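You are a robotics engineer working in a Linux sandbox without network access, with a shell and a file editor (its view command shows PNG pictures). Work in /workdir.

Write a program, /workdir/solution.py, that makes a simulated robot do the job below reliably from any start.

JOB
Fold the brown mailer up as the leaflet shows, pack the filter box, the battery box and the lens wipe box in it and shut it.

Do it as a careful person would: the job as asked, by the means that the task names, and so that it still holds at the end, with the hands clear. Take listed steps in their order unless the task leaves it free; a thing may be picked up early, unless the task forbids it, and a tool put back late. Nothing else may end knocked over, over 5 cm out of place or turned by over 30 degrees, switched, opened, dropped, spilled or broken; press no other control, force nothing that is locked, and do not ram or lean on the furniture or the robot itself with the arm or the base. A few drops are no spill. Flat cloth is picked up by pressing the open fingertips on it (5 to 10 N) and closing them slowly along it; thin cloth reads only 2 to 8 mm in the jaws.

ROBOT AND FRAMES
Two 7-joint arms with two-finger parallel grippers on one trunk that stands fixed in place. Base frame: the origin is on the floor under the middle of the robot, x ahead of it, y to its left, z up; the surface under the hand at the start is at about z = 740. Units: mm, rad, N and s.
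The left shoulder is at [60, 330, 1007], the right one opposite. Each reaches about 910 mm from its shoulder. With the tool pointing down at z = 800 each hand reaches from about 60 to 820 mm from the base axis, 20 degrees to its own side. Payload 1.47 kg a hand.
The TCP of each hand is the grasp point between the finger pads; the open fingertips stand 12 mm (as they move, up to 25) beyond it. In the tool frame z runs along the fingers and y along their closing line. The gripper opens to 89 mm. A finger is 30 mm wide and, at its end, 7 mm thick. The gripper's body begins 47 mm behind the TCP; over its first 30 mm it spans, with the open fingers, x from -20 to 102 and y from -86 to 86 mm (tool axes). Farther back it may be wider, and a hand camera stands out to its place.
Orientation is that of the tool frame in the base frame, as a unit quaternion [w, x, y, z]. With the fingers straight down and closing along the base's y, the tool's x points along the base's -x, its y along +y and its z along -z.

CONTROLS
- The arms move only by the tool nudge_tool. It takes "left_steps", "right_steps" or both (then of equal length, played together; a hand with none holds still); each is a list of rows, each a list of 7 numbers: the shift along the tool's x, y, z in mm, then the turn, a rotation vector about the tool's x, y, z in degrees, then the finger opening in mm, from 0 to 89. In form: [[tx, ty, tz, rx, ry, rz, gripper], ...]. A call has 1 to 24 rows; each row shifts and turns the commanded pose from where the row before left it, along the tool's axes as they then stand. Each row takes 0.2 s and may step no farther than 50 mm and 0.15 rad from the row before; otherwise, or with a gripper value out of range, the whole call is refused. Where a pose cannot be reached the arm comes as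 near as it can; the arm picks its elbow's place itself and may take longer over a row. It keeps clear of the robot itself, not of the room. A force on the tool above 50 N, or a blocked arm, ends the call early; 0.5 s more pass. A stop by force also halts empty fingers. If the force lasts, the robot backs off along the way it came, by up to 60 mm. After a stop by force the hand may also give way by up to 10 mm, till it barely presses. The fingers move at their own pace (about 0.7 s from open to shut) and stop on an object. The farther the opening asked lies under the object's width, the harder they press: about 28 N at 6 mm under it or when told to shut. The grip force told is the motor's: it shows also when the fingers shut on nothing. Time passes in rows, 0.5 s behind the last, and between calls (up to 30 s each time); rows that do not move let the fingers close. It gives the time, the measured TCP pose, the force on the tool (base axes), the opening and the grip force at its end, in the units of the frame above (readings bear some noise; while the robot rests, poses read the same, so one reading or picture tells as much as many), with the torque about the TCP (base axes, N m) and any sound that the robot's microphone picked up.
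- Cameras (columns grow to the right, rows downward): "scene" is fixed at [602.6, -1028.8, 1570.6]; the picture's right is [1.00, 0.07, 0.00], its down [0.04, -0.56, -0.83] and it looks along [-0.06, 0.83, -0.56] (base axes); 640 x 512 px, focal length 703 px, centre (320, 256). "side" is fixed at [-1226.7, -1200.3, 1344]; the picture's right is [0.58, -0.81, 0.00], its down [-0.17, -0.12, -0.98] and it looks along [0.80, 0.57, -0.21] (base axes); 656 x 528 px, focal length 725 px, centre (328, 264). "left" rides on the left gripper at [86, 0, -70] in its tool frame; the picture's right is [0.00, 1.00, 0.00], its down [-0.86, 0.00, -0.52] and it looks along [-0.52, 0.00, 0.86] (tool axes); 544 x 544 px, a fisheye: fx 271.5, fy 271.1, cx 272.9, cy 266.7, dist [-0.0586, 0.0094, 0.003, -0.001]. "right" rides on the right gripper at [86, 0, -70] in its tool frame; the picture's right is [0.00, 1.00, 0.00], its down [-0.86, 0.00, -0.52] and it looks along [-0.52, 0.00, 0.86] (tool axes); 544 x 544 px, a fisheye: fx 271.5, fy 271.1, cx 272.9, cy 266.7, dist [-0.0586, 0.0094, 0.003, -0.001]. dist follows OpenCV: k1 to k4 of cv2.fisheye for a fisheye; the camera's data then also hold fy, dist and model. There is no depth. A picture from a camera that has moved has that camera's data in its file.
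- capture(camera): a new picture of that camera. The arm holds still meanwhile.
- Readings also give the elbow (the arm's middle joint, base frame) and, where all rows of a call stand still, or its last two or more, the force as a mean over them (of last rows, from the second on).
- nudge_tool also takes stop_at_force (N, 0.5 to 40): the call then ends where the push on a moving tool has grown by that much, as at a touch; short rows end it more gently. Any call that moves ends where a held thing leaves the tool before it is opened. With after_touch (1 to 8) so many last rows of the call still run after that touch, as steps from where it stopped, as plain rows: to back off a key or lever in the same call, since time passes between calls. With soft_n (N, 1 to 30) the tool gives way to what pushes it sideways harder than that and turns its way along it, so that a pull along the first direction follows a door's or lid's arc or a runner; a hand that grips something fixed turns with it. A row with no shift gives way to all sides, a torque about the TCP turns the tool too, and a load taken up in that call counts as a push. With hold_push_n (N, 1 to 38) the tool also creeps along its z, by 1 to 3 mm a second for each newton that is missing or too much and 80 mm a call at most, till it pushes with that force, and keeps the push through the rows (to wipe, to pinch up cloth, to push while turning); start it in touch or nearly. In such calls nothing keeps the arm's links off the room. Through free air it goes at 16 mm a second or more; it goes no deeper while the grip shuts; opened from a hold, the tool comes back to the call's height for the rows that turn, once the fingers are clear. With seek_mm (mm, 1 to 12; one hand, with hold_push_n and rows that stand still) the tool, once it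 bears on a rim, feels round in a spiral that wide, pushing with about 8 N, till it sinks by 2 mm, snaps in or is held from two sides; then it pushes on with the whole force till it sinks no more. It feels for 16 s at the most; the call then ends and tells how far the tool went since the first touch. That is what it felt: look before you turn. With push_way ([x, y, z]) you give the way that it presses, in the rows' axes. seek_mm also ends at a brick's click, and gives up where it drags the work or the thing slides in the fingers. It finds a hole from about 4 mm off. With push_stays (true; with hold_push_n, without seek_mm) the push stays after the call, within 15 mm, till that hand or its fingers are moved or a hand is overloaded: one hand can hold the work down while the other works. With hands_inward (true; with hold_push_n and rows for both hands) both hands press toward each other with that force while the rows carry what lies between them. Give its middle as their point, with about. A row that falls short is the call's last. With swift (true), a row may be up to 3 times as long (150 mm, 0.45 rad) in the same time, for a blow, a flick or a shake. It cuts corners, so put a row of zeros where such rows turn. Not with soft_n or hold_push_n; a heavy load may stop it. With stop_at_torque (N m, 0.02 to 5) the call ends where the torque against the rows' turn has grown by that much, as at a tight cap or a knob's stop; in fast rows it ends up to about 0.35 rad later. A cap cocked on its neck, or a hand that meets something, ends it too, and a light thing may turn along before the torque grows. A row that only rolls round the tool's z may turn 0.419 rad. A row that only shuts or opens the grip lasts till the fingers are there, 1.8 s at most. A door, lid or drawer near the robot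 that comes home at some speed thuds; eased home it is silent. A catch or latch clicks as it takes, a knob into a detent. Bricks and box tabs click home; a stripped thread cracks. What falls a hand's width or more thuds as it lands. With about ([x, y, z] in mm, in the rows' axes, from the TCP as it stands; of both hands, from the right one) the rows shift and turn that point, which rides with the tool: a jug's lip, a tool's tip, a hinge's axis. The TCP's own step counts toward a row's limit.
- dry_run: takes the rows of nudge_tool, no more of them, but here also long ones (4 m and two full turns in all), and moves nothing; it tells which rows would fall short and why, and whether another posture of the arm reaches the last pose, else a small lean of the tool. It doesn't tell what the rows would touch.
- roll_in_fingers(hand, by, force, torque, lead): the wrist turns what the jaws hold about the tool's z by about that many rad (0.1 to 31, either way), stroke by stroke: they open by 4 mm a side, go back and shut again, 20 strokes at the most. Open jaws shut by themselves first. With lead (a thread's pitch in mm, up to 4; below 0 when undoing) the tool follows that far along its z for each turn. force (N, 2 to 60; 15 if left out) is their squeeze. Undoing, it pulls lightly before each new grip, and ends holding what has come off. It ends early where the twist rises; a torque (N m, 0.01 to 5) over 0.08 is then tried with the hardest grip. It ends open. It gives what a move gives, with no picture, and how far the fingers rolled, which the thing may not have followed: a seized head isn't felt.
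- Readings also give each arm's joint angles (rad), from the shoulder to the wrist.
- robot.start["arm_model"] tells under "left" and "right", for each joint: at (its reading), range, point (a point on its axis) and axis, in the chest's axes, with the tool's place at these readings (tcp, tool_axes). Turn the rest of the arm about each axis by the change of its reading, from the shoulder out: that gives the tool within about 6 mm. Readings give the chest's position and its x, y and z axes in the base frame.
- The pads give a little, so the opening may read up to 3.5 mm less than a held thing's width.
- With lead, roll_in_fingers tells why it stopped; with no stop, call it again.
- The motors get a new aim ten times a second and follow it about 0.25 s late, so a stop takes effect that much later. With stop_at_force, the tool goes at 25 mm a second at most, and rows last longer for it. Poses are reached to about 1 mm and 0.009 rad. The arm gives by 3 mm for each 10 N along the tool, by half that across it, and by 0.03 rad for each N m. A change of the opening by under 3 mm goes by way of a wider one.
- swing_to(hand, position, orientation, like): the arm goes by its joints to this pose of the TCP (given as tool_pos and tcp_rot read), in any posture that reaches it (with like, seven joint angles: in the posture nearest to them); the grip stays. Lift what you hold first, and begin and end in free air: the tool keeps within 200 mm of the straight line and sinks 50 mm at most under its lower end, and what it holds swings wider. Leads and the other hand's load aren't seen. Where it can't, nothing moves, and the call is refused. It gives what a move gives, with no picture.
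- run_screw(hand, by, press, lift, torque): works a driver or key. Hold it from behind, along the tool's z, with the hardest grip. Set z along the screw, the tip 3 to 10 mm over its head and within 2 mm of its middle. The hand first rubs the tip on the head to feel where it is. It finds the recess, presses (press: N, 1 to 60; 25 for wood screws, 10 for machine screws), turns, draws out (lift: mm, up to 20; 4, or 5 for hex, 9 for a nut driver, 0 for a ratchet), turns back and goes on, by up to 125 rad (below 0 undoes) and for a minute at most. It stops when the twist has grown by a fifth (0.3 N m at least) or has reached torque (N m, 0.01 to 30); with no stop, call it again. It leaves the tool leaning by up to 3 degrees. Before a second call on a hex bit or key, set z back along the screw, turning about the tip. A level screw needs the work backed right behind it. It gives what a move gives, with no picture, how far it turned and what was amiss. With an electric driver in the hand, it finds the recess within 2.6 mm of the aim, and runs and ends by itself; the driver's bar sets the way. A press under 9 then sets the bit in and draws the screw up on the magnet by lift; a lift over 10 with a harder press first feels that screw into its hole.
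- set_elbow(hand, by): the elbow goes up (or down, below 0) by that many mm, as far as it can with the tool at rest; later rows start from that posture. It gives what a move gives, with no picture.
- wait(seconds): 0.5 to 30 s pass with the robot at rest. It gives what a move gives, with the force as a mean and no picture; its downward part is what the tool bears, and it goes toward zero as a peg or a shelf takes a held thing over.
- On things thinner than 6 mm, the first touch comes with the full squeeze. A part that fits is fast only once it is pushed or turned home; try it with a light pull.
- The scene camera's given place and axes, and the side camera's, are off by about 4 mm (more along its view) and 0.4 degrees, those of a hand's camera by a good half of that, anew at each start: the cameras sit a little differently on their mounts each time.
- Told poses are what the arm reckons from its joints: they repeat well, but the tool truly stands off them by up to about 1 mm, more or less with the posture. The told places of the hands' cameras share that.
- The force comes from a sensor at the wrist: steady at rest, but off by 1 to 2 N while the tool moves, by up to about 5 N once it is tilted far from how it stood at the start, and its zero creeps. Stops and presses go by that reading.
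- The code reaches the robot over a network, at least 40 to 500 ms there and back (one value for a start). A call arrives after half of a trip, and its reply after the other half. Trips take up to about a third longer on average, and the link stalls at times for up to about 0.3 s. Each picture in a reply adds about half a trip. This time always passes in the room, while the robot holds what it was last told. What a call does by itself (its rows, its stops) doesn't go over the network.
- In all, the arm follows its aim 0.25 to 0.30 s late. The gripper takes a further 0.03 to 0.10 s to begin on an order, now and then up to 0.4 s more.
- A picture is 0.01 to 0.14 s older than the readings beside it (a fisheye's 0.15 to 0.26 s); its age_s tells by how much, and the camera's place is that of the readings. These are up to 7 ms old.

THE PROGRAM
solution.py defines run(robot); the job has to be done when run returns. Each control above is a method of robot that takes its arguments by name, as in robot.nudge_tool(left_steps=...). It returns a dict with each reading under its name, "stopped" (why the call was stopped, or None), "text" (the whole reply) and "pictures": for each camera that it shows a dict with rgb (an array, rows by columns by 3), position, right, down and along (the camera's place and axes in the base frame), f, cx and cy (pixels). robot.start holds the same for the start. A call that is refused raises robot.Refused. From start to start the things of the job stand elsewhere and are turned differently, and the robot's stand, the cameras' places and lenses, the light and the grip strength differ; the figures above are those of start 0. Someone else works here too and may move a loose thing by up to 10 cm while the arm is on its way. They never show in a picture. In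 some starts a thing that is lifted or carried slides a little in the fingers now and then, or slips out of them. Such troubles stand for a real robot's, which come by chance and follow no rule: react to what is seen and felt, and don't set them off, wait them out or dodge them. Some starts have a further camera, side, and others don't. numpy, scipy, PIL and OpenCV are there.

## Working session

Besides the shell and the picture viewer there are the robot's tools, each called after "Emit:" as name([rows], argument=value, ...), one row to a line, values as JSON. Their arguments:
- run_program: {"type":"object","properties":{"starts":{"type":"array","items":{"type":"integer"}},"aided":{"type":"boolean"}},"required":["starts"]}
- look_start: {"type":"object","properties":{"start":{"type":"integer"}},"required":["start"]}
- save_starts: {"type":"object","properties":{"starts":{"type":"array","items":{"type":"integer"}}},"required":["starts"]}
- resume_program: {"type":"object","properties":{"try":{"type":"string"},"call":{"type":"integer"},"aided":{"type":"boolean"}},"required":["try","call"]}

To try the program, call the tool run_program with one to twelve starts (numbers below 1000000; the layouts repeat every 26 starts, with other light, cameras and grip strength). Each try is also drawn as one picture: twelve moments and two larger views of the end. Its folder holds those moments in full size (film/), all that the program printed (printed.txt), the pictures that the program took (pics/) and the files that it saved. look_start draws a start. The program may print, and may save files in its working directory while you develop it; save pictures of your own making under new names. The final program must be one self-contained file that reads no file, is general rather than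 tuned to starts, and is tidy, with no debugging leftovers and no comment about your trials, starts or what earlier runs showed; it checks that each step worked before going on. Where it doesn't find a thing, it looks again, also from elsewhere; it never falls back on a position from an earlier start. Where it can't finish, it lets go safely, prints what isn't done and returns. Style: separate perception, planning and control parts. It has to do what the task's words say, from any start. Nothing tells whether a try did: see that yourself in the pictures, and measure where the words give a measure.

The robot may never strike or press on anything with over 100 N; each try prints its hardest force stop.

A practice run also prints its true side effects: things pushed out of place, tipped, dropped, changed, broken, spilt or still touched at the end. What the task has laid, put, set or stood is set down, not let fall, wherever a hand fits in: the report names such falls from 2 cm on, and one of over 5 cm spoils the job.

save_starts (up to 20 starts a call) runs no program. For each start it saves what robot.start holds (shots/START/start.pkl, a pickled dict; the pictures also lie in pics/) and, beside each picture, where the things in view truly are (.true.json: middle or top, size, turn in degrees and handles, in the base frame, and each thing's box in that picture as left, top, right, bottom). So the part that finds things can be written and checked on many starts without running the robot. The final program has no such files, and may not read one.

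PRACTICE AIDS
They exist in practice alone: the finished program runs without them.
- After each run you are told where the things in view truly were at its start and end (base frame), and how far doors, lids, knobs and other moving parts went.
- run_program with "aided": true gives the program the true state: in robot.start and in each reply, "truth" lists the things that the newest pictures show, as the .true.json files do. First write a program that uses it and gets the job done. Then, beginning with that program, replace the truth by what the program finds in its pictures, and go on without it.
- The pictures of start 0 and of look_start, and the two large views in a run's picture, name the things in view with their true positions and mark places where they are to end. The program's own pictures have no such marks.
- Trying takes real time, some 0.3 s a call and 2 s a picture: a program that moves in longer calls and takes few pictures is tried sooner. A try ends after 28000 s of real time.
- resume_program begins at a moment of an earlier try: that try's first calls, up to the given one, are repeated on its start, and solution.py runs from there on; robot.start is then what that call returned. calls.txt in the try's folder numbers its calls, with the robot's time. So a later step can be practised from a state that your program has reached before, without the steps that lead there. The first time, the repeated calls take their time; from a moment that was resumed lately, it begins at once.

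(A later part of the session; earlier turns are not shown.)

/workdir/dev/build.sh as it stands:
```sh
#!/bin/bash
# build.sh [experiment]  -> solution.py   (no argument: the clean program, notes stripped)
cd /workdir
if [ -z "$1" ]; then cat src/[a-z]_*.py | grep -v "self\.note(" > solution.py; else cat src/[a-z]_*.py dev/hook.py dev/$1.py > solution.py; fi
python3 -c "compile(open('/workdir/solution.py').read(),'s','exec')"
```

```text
truly, at the end (base frame, mm): brown mailer middle [475.0, -112.0, 741.0], turned -89.0 degrees; filter box middle [457.0, -108.0, 751.0], turned -90.0 degrees; brown mailer inside top [479.0, -112.0, 743.0], turned -89.0 degrees; battery box middle [488.0, -53.0, 754.0], turned -88.0 degrees; lens wipe box middle [493.0, -164.0, 752.0], turned -88.0 degrees; brown mailer left wall top middle [473.0, -17.0, 805.0], turned to 89.3 degrees (shut 90.0, open 0.0); brown mailer right wall top middle [477.0, -207.0, 804.0], turned to 90.6 degrees (shut 90.0, open 0.0); brown mailer left front ear middle [438.0, -18.0, 772.0], turned to 89.5 degrees (shut 90.0, open 0.0); brown mailer right front ear middle [443.0, -208.0, 772.0], turned to 89.5 degrees (shut 90.0, open 0.0); brown mailer left lid wing middle [473.0, -24.0, 781.0], turned to 87.9 degrees (shut 90.0, open 0.0); brown mailer right lid wing middle [477.0, -200.0, 781.0], turned to 87.9 degrees (shut 90.0, open 0.0); brown mailer lid middle [476.0, -112.0, 805.0], turned to 89.3 degrees (shut 90.0, open 0.0); brown mailer left outer wall middle [473.0, -14.0, 773.0], turned to 89.6 degrees (shut 90.0, open 0.0); brown mailer left inner wall middle [473.0, -20.0, 774.0], turned to 91.1 degrees (shut 90.0, open 0.0); brown mailer right outer wall middle [477.0, -211.0, 773.0],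 turned to 89.6 degrees (shut 90.0, open 0.0); brown mailer right inner wall middle [477.0, -204.0, 773.0], turned to 89.9 degrees (shut 90.0, open 0.0)
truly, parts that move: brown mailer left inner wall turns from 90 (shut) to 0 (open) degrees: 0 at the start, 0 to 140.2 on the way, 91.1 at the end; brown mailer left wall top turns from 90 (shut) to 0 (open) degrees: 0 at the start, -2.6 to 91.2 on the way, 89.3 at the end; brown mailer left front ear turns from 90 (shut) to 0 (open) degrees: -0 at the start, -2 to 155.4 on the way, 89.5 at the end; brown mailer left outer wall turns from 90 (shut) to 0 (open) degrees: 0 at the start, 0 to 90.5 on the way, 89.6 at the end; brown mailer right inner wall turns from 90 (shut) to 0 (open) degrees: 0 at the start, 0 to 139.3 on the way, 89.9 at the end; brown mailer right wall top turns from 90 (shut) to 0 (open) degrees: 0 at the start, -1.8 to 94 on the way, 90.6 at the end; brown mailer right front ear turns from 90 (shut) to 0 (open) degrees: -0 at the start, -0.3 to 155.5 on the way, 89.5 at the end; brown mailer left back ear turns from 90 (shut) to 0 (open) degrees: 0 at the start, -1.3 to 156.3 on the way, 89.5 at the end
The mailer is folded, packed and shut.

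start 186: the program ran to its end; ended at 1259 s after 469 calls; force stops 0; side effects: none; picture: runs/091_start186/film.png
truly, at the start (base frame, mm): brown mailer middle [572.0, -77.0, 741.0], turned -63.0 degrees; filter box middle [568.0, 190.0, 748.0], turned 15.0 degrees; brown mailer inside top [575.0, -76.0, 743.0], turned -63.0 degrees; battery box middle [593.0, -398.0, 751.0], turned 110.0 degrees; lens wipe box middle [739.0, -357.0, 749.0], turned -53.0 degrees; brown mailer left front ear middle [435.0, -10.0, 741.0], turned to -0.0 degrees (shut 90.0, open 0.0); brown mailer left inner wall middle [481.0, 100.0, 741.0], turned to 0.0 degrees (shut 90.0, open 0.0); brown mailer left wall top middle [497.0, 69.0, 741.0], turned to 0.0 degrees (shut 90.0, open 0.0); brown mailer left outer wall middle [513.0, 38.0, 741.0], turned to 0.0 degrees (shut 90.0, open 0.0); brown mailer right front ear middle [546.0, -228.0, 741.0], turned to -0.0 degrees (shut 90.0, open 0.0); brown mailer left back ear middle [598.0, 73.0, 741.0], turned to 0.0 degrees (shut 90.0, open 0.0); brown mailer front wall middle [489.0, -120.0, 741.0], turned to 0.0 degrees (shut 90.0, open 0.0); brown mailer right inner wall middle [662.0, -255.0, 741.0], turned to 0.0 degrees (shut 90.0, open 0.0); brown mailer right wall top middle [647.0, -224.0, 741.0], turned to 0.0 degrees (shut 90.0, open 0.0); brown mailer right outer wall middle [631.0, -193.0, 741.0], turned to 0.0 degrees (shut 90.0, open 0.0); brown mailer back wall middle [655.0, -35.0, 741.0], turned to -0.0 degrees (shut 90.0, open 0.0)
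truly, at the end (base frame, mm): brown mailer middle [557.0, -16.0, 741.0], turned -85.0 degrees; filter box middle [545.0, -14.0, 751.0], turned 5.0 degrees; brown mailer inside top [561.0, -16.0, 743.0], turned -85.0 degrees; battery box middle [570.0, 44.0, 754.0], turned -85.0 degrees; lens wipe box middle [581.0, -67.0, 752.0], turned -84.0 degrees; brown mailer left wall top middle [549.0, 78.0, 805.0], turned to 88.1 degrees (shut 90.0, open 0.0); brown mailer right wall top middle [565.0, -111.0, 805.0], turned to 87.7 degrees (shut 90.0, open 0.0); brown mailer left front ear middle [514.0, 75.0, 772.0], turned to 89.5 degrees (shut 90.0, open 0.0); brown mailer left lid wing middle [550.0, 71.0, 780.0], turned to 87.9 degrees (shut 90.0, open 0.0); brown mailer right front ear middle [530.0, -114.0, 772.0], turned to 89.5 degrees (shut 90.0, open 0.0); brown mailer lid middle [558.0, -16.0, 804.0], turned to 90.6 degrees (shut 90.0, open 0.0); brown mailer right lid wing middle [565.0, -104.0, 780.0], turned to 87.9 degrees (shut 90.0, open 0.0); brown mailer left outer wall middle [549.0, 82.0, 773.0], turned to 89.6 degrees (shut 90.0, open 0.0); brown mailer left inner wall middle [549.0, 75.0, 774.0], turned to 92.3 degrees (shut 90.0, open 0.0); brown mailer right inner wall middle [565.0, -108.0, 774.0], turned to 92.7 degrees (shut 90.0, open 0.0); brown mailer right outer wall middle [565.0, -115.0, 773.0], turned to 89.6 degrees (shut 90.0, open 0.0)
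truly, parts that move: brown mailer left front ear turns from 90 (shut) to 0 (open) degrees: -0 at the start, -2 to 155.2 on the way, 89.5 at the end; brown mailer left inner wall turns from 90 (shut) to 0 (open) degrees: 0 at the start, 0 to 140.1 on the way, 92.3 at the end; brown mailer left wall top turns from 90 (shut) to 0 (open) degrees: 0 at the start, -2 to 90.2 on the way, 88.1 at the end; brown mailer left outer wall turns from 90 (shut) to 0 (open) degrees: 0 at the start, -0.1 to 90.5 on the way, 89.6 at the end; brown mailer right front ear turns from 90 (shut) to 0 (open) degrees: -0 at the start, -0.6 to 155.9 on the way, 89.5 at the end; brown mailer left back ear turns from 90 (shut) to 0 (open) degrees: 0 at the start, -1.2 to 153.5 on the way, 89.5 at the end; brown mailer front wall turns from 90 (shut) to 0 (open) degrees: 0 at the start, -0.1 to 136 on the way, 88.5 at the end; brown mailer right inner wall turns from 90 (shut) to 0 (open) degrees: 0 at the start, 0 to 140.3 on the way, 92.7 at the end
The mailer is folded, packed and shut.

start 193: the program ran to its end; ended at 1250 s after 457 calls; force stops 0; side effects: none; picture: runs/091_start193/film.png
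truly, at the start (base frame, mm): brown mailer middle [546.0, -112.0, 741.0], turned -87.0 degrees; filter box middle [633.0, 154.0, 748.0], turned 83.0 degrees; brown mailer inside top [550.0, -112.0, 743.0], turned -87.0 degrees; battery box middle [628.0, -424.0, 751.0], turned 40.0 degrees; lens wipe box middle [773.0, -417.0, 749.0], turned -127.0 degrees; brown mailer left front ear middle [448.0, 5.0, 741.0], turned to -0.0 degrees (shut 90.0, open 0.0); brown mailer left wall top middle [537.0, 53.0, 741.0], turned to 0.0 degrees (shut 90.0, open 0.0); brown mailer left outer wall middle [539.0, 18.0, 741.0], turned to 0.0 degrees (shut 90.0, open 0.0); brown mailer left inner wall middle [535.0, 87.0, 741.0], turned to 0.0 degrees (shut 90.0, open 0.0); brown mailer front wall middle [453.0, -117.0, 741.0], turned to 0.0 degrees (shut 90.0, open 0.0); brown mailer left back ear middle [631.0, 16.0, 741.0], turned to 0.0 degrees (shut 90.0, open 0.0); brown mailer back wall middle [639.0, -107.0, 741.0], turned to -0.0 degrees (shut 90.0, open 0.0); brown mailer right front ear middle [461.0, -239.0, 741.0], turned to -0.0 degrees (shut 90.0, open 0.0); brown mailer left lid wing middle [725.0, 9.0, 741.0], turned to 0.0 degrees (shut 90.0, open 0.0); brown mailer right outer wall middle [553.0, -242.0, 741.0], turned to 0.0 degrees (shut 90.0, open 0.0); brown mailer lid middle [730.0, -101.0, 741.0], turned to -0.0 degrees (shut 90.0, open 0.0)
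truly, at the end (base frame, mm): brown mailer middle [559.0, -44.0, 741.0], turned -86.0 degrees; filter box middle [544.0, -43.0, 751.0], turned 94.0 degrees; brown mailer inside top [563.0, -44.0, 743.0], turned -86.0 degrees; battery box middle [575.0, 16.0, 754.0], turned 94.0 degrees; lens wipe box middle [580.0, -97.0, 752.0], turned -85.0 degrees; brown mailer left wall top middle [552.0, 51.0, 805.0], turned to 88.4 degrees (shut 90.0, open 0.0); brown mailer right wall top middle [567.0, -139.0, 805.0], turned to 89.0 degrees (shut 90.0, open 0.0); brown mailer left front ear middle [519.0, 48.0, 771.0], turned to 89.6 degrees (shut 90.0, open 0.0); brown mailer left lid wing middle [554.0, 44.0, 781.0], turned to 87.9 degrees (shut 90.0, open 0.0); brown mailer right front ear middle [533.0, -141.0, 771.0], turned to 89.6 degrees (shut 90.0, open 0.0); brown mailer lid middle [561.0, -44.0, 805.0], turned to 90.3 degrees (shut 90.0, open 0.0); brown mailer right lid wing middle [567.0, -131.0, 781.0], turned to 87.9 degrees (shut 90.0, open 0.0); brown mailer left outer wall middle [552.0, 54.0, 773.0], turned to 89.6 degrees (shut 90.0, open 0.0); brown mailer left inner wall middle [552.0, 48.0, 774.0], turned to 92.0 degrees (shut 90.0, open 0.0); brown mailer right outer wall middle [567.0, -142.0, 773.0], turned to 89.6 degrees (shut 90.0, open 0.0); brown mailer right inner wall middle [566.0, -136.0, 774.0], turned to 91.4 degrees (shut 90.0, open 0.0)
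truly, parts that move: brown mailer left front ear turns from 90 (shut) to 0 (open) degrees: -0 at the start, -2.1 to 155.6 on the way, 89.6 at the end; brown mailer left wall top turns from 90 (shut) to 0 (open) degrees: 0 at the start, -2.7 to 91.7 on the way, 88.4 at the end; brown mailer left outer wall turns from 90 (shut) to 0 (open) degrees: 0 at the start, 0 to 90.5 on the way, 89.6 at the end; brown mailer left inner wall turns from 90 (shut) to 0 (open) degrees: 0 at the start, -0.1 to 140.5 on the way, 92 at the end; brown mailer front wall turns from 90 (shut) to 0 (open) degrees: 0 at the start, -0.1 to 136.1 on the way, 90.7 at the end; brown mailer left back ear turns from 90 (shut) to 0 (open) degrees: 0 at the start, -1.3 to 154.4 on the way, 89.5 at the end; brown mailer back wall turns from 90 (shut) to 0 (open) degrees: -0 at the start, -0.1 to 136 on the way, 89.6 at the end; brown mailer right front ear turns from 90 (shut) to 0 (open) degrees: -0 at the start, -0.6 to 154.5 on the way, 89.6 at the end
The mailer is folded, packed and shut.

start 187: the program ran to its end; ended at 1480 s after 560 calls; force stops 0; side effects: none; picture: runs/091_start187/film.png
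truly, at the start (base frame, mm): brown mailer middle [556.0, -6.0, 741.0], turned -104.0 degrees; filter box middle [519.0, 314.0, 748.0], turned -149.0 degrees; brown mailer inside top [560.0, -7.0, 743.0], turned -104.0 degrees; battery box middle [475.0, -297.0, 751.0], turned 112.0 degrees; lens wipe box middle [711.0, -261.0, 749.0], turned 115.0 degrees; brown mailer left front ear middle [498.0, 135.0, 741.0], turned to -0.0 degrees (shut 90.0, open 0.0); brown mailer front wall middle [466.0, 17.0, 741.0], turned to 0.0 degrees (shut 90.0, open 0.0); brown mailer left outer wall middle [588.0, 119.0, 741.0], turned to 0.0 degrees (shut 90.0, open 0.0); brown mailer left wall top middle [597.0, 153.0, 741.0], turned to 0.0 degrees (shut 90.0, open 0.0); brown mailer left inner wall middle [606.0, 186.0, 741.0], turned to 0.0 degrees (shut 90.0, open 0.0); brown mailer right inner wall middle [507.0, -199.0, 741.0], turned to 0.0 degrees (shut 90.0, open 0.0); brown mailer right front ear middle [437.0, -102.0, 741.0], turned to -0.0 degrees (shut 90.0, open 0.0); brown mailer right wall top middle [515.0, -166.0, 741.0], turned to 0.0 degrees (shut 90.0, open 0.0); brown mailer right outer wall middle [524.0, -132.0, 741.0], turned to 0.0 degrees (shut 90.0, open 0.0); brown mailer left back ear middle [675.0, 89.0, 741.0], turned to 0.0 degrees (shut 90.0, open 0.0); brown mailer right back ear middle [615.0, -148.0, 741.0], turned to 0.0 degrees (shut 90.0, open 0.0)
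truly, at the end (base frame, mm): brown mailer middle [501.0, -53.0, 741.0], turned -89.0 degrees; brown mailer inside top [505.0, -53.0, 743.0], turned -89.0 degrees; battery box middle [521.0, 6.0, 754.0], turned -90.0 degrees; lens wipe box middle [516.0, -105.0, 752.0], turned -89.0 degrees; brown mailer right wall top middle [502.0, -148.0, 805.0], turned to 89.1 degrees (shut 90.0, open 0.0); brown mailer left wall top middle [500.0, 42.0, 804.0], turned to 90.6 degrees (shut 90.0, open 0.0); brown mailer right front ear middle [468.0, -149.0, 772.0], turned to 89.5 degrees (shut 90.0, open 0.0); brown mailer left front ear middle [466.0, 42.0, 772.0], turned to 89.5 degrees (shut 90.0, open 0.0); brown mailer right lid wing middle [503.0, -141.0, 780.0], turned to 88.0 degrees (shut 90.0, open 0.0); brown mailer left lid wing middle [501.0, 35.0, 780.0], turned to 87.9 degrees (shut 90.0, open 0.0); brown mailer lid middle [503.0, -53.0, 804.0], turned to 90.3 degrees (shut 90.0, open 0.0); brown mailer right outer wall middle [502.0, -152.0, 773.0], turned to 89.6 degrees (shut 90.0, open 0.0); brown mailer left outer wall middle [500.0, 45.0, 773.0], turned to 89.6 degrees (shut 90.0, open 0.0); brown mailer right inner wall middle [502.0, -145.0, 774.0], turned to 91.2 degrees (shut 90.0, open 0.0); brown mailer left inner wall middle [500.0, 39.0, 773.0], turned to 89.8 degrees (shut 90.0, open 0.0); brown mailer tuck flap middle [443.0, -54.0, 775.0], turned to 89.2 degrees (shut 90.0, open 0.0)
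truly, parts that move: brown mailer left front ear turns from 90 (shut) to 0 (open) degrees: -0 at the start, -2 to 155.9 on the way, 89.5 at the end; brown mailer front wall turns from 90 (shut) to 0 (open) degrees: 0 at the start, 0 to 135.9 on the way, 89 at the end; brown mailer left outer wall turns from 90 (shut) to 0 (open) degrees: 0 at the start, 0 to 90.5 on the way, 89.6 at the end; brown mailer left wall top turns from 90 (shut) to 0 (open) degrees: 0 at the start, -2.6 to 93.7 on the way, 90.6 at the end; brown mailer left inner wall turns from 90 (shut) to 0 (open) degrees: 0 at the start, 0 to 140 on the way, 89.8 at the end; brown mailer right inner wall turns from 90 (shut) to 0 (open) degrees: 0 at the start, 0 to 140.3 on the way, 91.2 at the end; brown mailer right front ear turns from 90 (shut) to 0 (open) degrees: -0 at the start, -0.6 to 157.5 on the way, 89.5 at the end; brown mailer right wall top turns from 90 (shut) to 0 (open) degrees: 0 at the start, -2.6 to 93.6 on the way, 89.1 at the end
Trying again: the battery box has moved.
Trying again: the battery box slipped out.
Trying again: a move was stopped: stopped in row 15 (right hand): the held thing left the tool; the commanded pose is now the measured one.
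Trying again: a move was stopped: stopped in row 20 (right hand): the held thing left the tool; the commanded pose is now the measured one.
Trying again: a move was stopped: stopped in row 15 (right hand): the held thing left the tool; the commanded pose is now the measured one.
The mailer is folded, packed and shut.

start 188: the program ran to its end; ended at 1072 s after 446 calls; force stops 0; side effects: none; picture: runs/091_start188/film.png
truly, at the start (base frame, mm): brown mailer middle [496.0, -37.0, 741.0], turned -71.0 degrees; filter box middle [527.0, 239.0, 748.0], turned 44.0 degrees; brown mailer inside top [499.0, -36.0, 743.0], turned -71.0 degrees; battery box middle [448.0, -329.0, 751.0], turned -108.0 degrees; lens wipe box middle [712.0, -243.0, 749.0], turned 3.0 degrees; brown mailer left outer wall middle [453.0, 86.0, 741.0], turned to 0.0 degrees (shut 90.0, open 0.0); brown mailer left wall top middle [442.0, 119.0, 741.0], turned to 0.0 degrees (shut 90.0, open 0.0); brown mailer left inner wall middle [430.0, 151.0, 741.0], turned to 0.0 degrees (shut 90.0, open 0.0); brown mailer left back ear middle [542.0, 109.0, 741.0], turned to 0.0 degrees (shut 90.0, open 0.0); brown mailer left front ear middle [369.0, 49.0, 741.0], turned to -0.0 degrees (shut 90.0, open 0.0); brown mailer back wall middle [584.0, -6.0, 741.0], turned to -0.0 degrees (shut 90.0, open 0.0); brown mailer front wall middle [408.0, -67.0, 741.0], turned to 0.0 degrees (shut 90.0, open 0.0); brown mailer left lid wing middle [635.0, 128.0, 741.0], turned to 0.0 degrees (shut 90.0, open 0.0); brown mailer lid middle [670.0, 23.0, 741.0], turned to -0.0 degrees (shut 90.0, open 0.0); brown mailer right front ear middle [449.0, -183.0, 741.0], turned to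 -0.0 degrees (shut 90.0, open 0.0); brown mailer right outer wall middle [538.0, -160.0, 741.0], turned to 0.0 degrees (shut 90.0, open 0.0)
truly, at the end (base frame, mm): brown mailer middle [498.0, -26.0, 741.0], turned -89.0 degrees; brown mailer inside top [502.0, -26.0, 743.0], turned -89.0 degrees; lens wipe box middle [521.0, -82.0, 752.0], turned 95.0 degrees; brown mailer right wall top middle [500.0, -121.0, 805.0], turned to 88.4 degrees (shut 90.0, open 0.0); brown mailer left wall top middle [497.0, 69.0, 805.0], turned to 88.8 degrees (shut 90.0, open 0.0); brown mailer right front ear middle [465.0, -122.0, 772.0], turned to 89.5 degrees (shut 90.0, open 0.0); brown mailer left front ear middle [462.0, 69.0, 772.0], turned to 89.5 degrees (shut 90.0, open 0.0); brown mailer right lid wing middle [500.0, -114.0, 780.0], turned to 87.9 degrees (shut 90.0, open 0.0); brown mailer left lid wing middle [497.0, 62.0, 780.0], turned to 87.9 degrees (shut 90.0, open 0.0); brown mailer lid middle [499.0, -26.0, 803.0], turned to 90.5 degrees (shut 90.0, open 0.0); brown mailer right outer wall middle [500.0, -124.0, 773.0], turned to 89.6 degrees (shut 90.0, open 0.0); brown mailer right inner wall middle [500.0, -118.0, 774.0], turned to 92.0 degrees (shut 90.0, open 0.0); brown mailer left outer wall middle [497.0, 73.0, 773.0], turned to 89.6 degrees (shut 90.0, open 0.0); brown mailer left inner wall middle [497.0, 66.0, 774.0], turned to 91.6 degrees (shut 90.0, open 0.0); brown mailer tuck flap middle [440.0, -27.0, 774.0], turned to 89.1 degrees (shut 90.0, open 0.0); brown mailer front wall middle [436.0, -27.0, 773.0], turned to 89.0 degrees (shut 90.0, open 0.0)
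truly, parts that move: brown mailer left outer wall turns from 90 (shut) to 0 (open) degrees: 0 at the start, 0 to 90.5 on the way, 89.6 at the end; brown mailer left wall top turns from 90 (shut) to 0 (open) degrees: 0 at the start, -2.7 to 90.5 on the way, 88.8 at the end; brown mailer left inner wall turns from 90 (shut) to 0 (open) degrees: 0 at the start, 0 to 139.8 on the way, 91.6 at the end; brown mailer left back ear turns from 90 (shut) to 0 (open) degrees: 0 at the start, -1.3 to 154.2 on the way, 89.6 at the end; brown mailer left front ear turns from 90 (shut) to 0 (open) degrees: -0 at the start, -1 to 152.9 on the way, 89.5 at the end; brown mailer back wall turns from 90 (shut) to 0 (open) degrees: -0 at the start, -0 to 136 on the way, 90.7 at the end; brown mailer front wall turns from 90 (shut) to 0 (open) degrees: 0 at the start, 0 to 135 on the way, 89 at the end; brown mailer left lid wing turns from 90 (shut) to 0 (open) degrees: 0 at the start, 0 to 89.4 on the way, 87.9 at the end
The mailer is folded, packed and shut.

start 189: the program ran to its end; ended at 1258 s after 453 calls; force stops 0; side effects: none; picture: runs/091_start189/film.png
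truly, at the start (base frame, mm): brown mailer middle [530.0, -183.0, 741.0], turned -65.0 degrees; filter box middle [507.0, 243.0, 748.0], turned -2.0 degrees; brown mailer inside top [534.0, -182.0, 743.0], turned -65.0 degrees; battery box middle [799.0, -301.0, 751.0], turned 64.0 degrees; lens wipe box middle [734.0, -392.0, 749.0], turned -17.0 degrees; brown mailer left back ear middle [562.0, -34.0, 741.0], turned to 0.0 degrees (shut 90.0, open 0.0); brown mailer left inner wall middle [447.0, -3.0, 741.0], turned to 0.0 degrees (shut 90.0, open 0.0); brown mailer left wall top middle [461.0, -34.0, 741.0], turned to 0.0 degrees (shut 90.0, open 0.0); brown mailer left outer wall middle [476.0, -65.0, 741.0], turned to 0.0 degrees (shut 90.0, open 0.0); brown mailer left lid wing middle [652.0, -5.0, 741.0], turned to 0.0 degrees (shut 90.0, open 0.0); brown mailer right front ear middle [499.0, -333.0, 741.0], turned to -0.0 degrees (shut 90.0, open 0.0); brown mailer front wall middle [446.0, -222.0, 741.0], turned to 0.0 degrees (shut 90.0, open 0.0); brown mailer back wall middle [615.0, -144.0, 741.0], turned to -0.0 degrees (shut 90.0, open 0.0); brown mailer left front ear middle [396.0, -111.0, 741.0], turned to -0.0 degrees (shut 90.0, open 0.0); brown mailer lid middle [698.0, -106.0, 741.0], turned to -0.0 degrees (shut 90.0, open 0.0); brown mailer right outer wall middle [585.0, -301.0, 741.0], turned to 0.0 degrees (shut 90.0, open 0.0)
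truly, at the end (base frame, mm): brown mailer middle [514.0, -31.0, 741.0], turned -86.0 degrees; filter box middle [499.0, -29.0, 751.0], turned 4.0 degrees; brown mailer inside top [518.0, -31.0, 743.0], turned -86.0 degrees; battery box middle [523.0, 28.0, 754.0], turned 94.0 degrees; lens wipe box middle [534.0, -83.0, 752.0], turned -85.0 degrees; brown mailer left wall top middle [507.0, 64.0, 805.0], turned to 89.8 degrees (shut 90.0, open 0.0); brown mailer right wall top middle [520.0, -126.0, 805.0], turned to 88.6 degrees (shut 90.0, open 0.0); brown mailer left front ear middle [473.0, 61.0, 771.0], turned to 89.6 degrees (shut 90.0, open 0.0); brown mailer left lid wing middle [508.0, 56.0, 780.0], turned to 87.9 degrees (shut 90.0, open 0.0); brown mailer right lid wing middle [521.0, -119.0, 780.0], turned to 87.9 degrees (shut 90.0, open 0.0); brown mailer lid middle [515.0, -31.0, 804.0], turned to 90.7 degrees (shut 90.0, open 0.0); brown mailer left outer wall middle [507.0, 67.0, 773.0], turned to 89.6 degrees (shut 90.0, open 0.0); brown mailer left inner wall middle [507.0, 60.0, 774.0], turned to 90.6 degrees (shut 90.0, open 0.0); brown mailer right outer wall middle [521.0, -129.0, 773.0], turned to 89.6 degrees (shut 90.0, open 0.0); brown mailer right inner wall middle [520.0, -123.0, 774.0], turned to 91.8 degrees (shut 90.0, open 0.0); brown mailer tuck flap middle [455.0, -35.0, 775.0], turned to 88.9 degrees (shut 90.0, open 0.0)
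truly, parts that move: brown mailer left back ear turns from 90 (shut) to 0 (open) degrees: 0 at the start, -1.2 to 155.6 on the way, 89.5 at the end; brown mailer left inner wall turns from 90 (shut) to 0 (open) degrees: 0 at the start, 0 to 141.4 on the way, 90.6 at the end; brown mailer left wall top turns from 90 (shut) to 0 (open) degrees: 0 at the start, -2.8 to 92.5 on the way, 89.8 at the end; brown mailer left outer wall turns from 90 (shut) to 0 (open) degrees: 0 at the start, 0 to 90.5 on the way, 89.6 at the end; brown mailer left lid wing turns from 90 (shut) to 0 (open) degrees: 0 at the start, 0 to 89.5 on the way, 87.9 at the end; brown mailer right front ear turns from 90 (shut) to 0 (open) degrees: -0 at the start, -0.3 to 155.4 on the way, 89.6 at the end; brown mailer front wall turns from 90 (shut) to 0 (open) degrees: 0 at the start, -0.1 to 135.4 on the way, 90.4 at the end; brown mailer back wall turns from 90 (shut) to 0 (open) degrees: -0 at the start, -0.1 to 136.4 on the way, 90 at the end
The mailer is folded, packed and shut.

start 190: the program ran to its end; ended at 1135 s after 466 calls; force stops 0; side effects: none; picture: runs/091_start190/film.png
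truly, at the start (base frame, mm): brown mailer middle [519.0, -3.0, 741.0], turned -88.0 degrees; filter box middle [422.0, 283.0, 748.0], turned 164.0 degrees; brown mailer inside top [523.0, -2.0, 743.0], turned -88.0 degrees; battery box middle [412.0, -294.0, 751.0], turned -157.0 degrees; lens wipe box middle [686.0, -254.0, 749.0], turned 56.0 degrees; brown mailer left front ear middle [423.0, 116.0, 741.0], turned to -0.0 degrees (shut 90.0, open 0.0); brown mailer left wall top middle [513.0, 162.0, 741.0], turned to 0.0 degrees (shut 90.0, open 0.0); brown mailer left outer wall middle [515.0, 127.0, 741.0], turned to 0.0 degrees (shut 90.0, open 0.0); brown mailer left inner wall middle [512.0, 196.0, 741.0], turned to 0.0 degrees (shut 90.0, open 0.0); brown mailer right front ear middle [432.0, -128.0, 741.0], turned to -0.0 degrees (shut 90.0, open 0.0); brown mailer right inner wall middle [526.0, -202.0, 741.0], turned to 0.0 degrees (shut 90.0, open 0.0); brown mailer right wall top middle [525.0, -167.0, 741.0], turned to 0.0 degrees (shut 90.0, open 0.0); brown mailer right outer wall middle [524.0, -133.0, 741.0], turned to 0.0 degrees (shut 90.0, open 0.0); brown mailer front wall middle [426.0, -6.0, 741.0], turned to 0.0 degrees (shut 90.0, open 0.0); brown mailer left back ear middle [606.0, 123.0, 741.0], turned to 0.0 degrees (shut 90.0, open 0.0); brown mailer back wall middle [612.0, 1.0, 741.0], turned to -0.0 degrees (shut 90.0, open 0.0)
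truly, at the end (base frame, mm): brown mailer middle [501.0, -31.0, 741.0], turned -86.0 degrees; filter box middle [489.0, -27.0, 751.0], turned -87.0 degrees; brown mailer inside top [505.0, -30.0, 743.0], turned -86.0 degrees; battery box middle [513.0, 30.0, 754.0], turned 94.0 degrees; lens wipe box middle [520.0, -82.0, 752.0], turned 95.0 degrees; brown mailer left wall top middle [495.0, 64.0, 805.0], turned to 88.6 degrees (shut 90.0, open 0.0); brown mailer right wall top middle [508.0, -126.0, 805.0], turned to 88.2 degrees (shut 90.0, open 0.0); brown mailer left front ear middle [461.0, 62.0, 771.0], turned to 89.6 degrees (shut 90.0, open 0.0); brown mailer left lid wing middle [496.0, 57.0, 781.0], turned to 87.9 degrees (shut 90.0, open 0.0); brown mailer right front ear middle [474.0, -128.0, 771.0], turned to 89.6 degrees (shut 90.0, open 0.0); brown mailer right lid wing middle [508.0, -118.0, 781.0], turned to 88.2 degrees (shut 90.0, open 0.0); brown mailer lid middle [503.0, -30.0, 804.0], turned to 90.5 degrees (shut 90.0, open 0.0); brown mailer left outer wall middle [494.0, 68.0, 773.0], turned to 89.6 degrees (shut 90.0, open 0.0); brown mailer left inner wall middle [495.0, 61.0, 774.0], turned to 91.8 degrees (shut 90.0, open 0.0); brown mailer right outer wall middle [508.0, -129.0, 773.0], turned to 89.6 degrees (shut 90.0, open 0.0); brown mailer right inner wall middle [508.0, -122.0, 774.0], turned to 92.0 degrees (shut 90.0, open 0.0)
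truly, parts that move: brown mailer left front ear turns from 90 (shut) to 0 (open) degrees: -0 at the start, -1.9 to 154.8 on the way, 89.6 at the end; brown mailer left wall top turns from 90 (shut) to 0 (open) degrees: 0 at the start, -2.8 to 90.6 on the way, 88.6 at the end; brown mailer left outer wall turns from 90 (shut) to 0 (open) degrees: 0 at the start, -0.1 to 90.5 on the way, 89.6 at the end; brown mailer left inner wall turns from 90 (shut) to 0 (open) degrees: 0 at the start, 0 to 139.5 on the way, 91.8 at the end; brown mailer right front ear turns from 90 (shut) to 0 (open) degrees: -0 at the start, -0.2 to 155.9 on the way, 89.6 at the end; brown mailer right inner wall turns from 90 (shut) to 0 (open) degrees: 0 at the start, 0 to 140.1 on the way, 92 at the end; brown mailer right wall top turns from 90 (shut) to 0 (open) degrees: 0 at the start, -2.8 to 91.6 on the way, 88.2 at the end; brown mailer right outer wall turns from 90 (shut) to 0 (open) degrees: 0 at the start, -0.6 to 90.5 on the way, 89.6 at the end
The mailer is folded, packed and shut.
```

```bash
cd /workdir && dev/build.sh && python3 /tmp/lint.py; wc solution.py; cp -r src /tmp/src_091; cp solution.py /tmp/sol_final.py; awk 'length>120' solution.py | wc -l
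```

```text
unused def run
no doc: ['pose', 'run', 'misses', 'cost', 'views', 'place_clear_of', 'push', 'fold_ear']
 2039 11810 95391 solution.py
0
```

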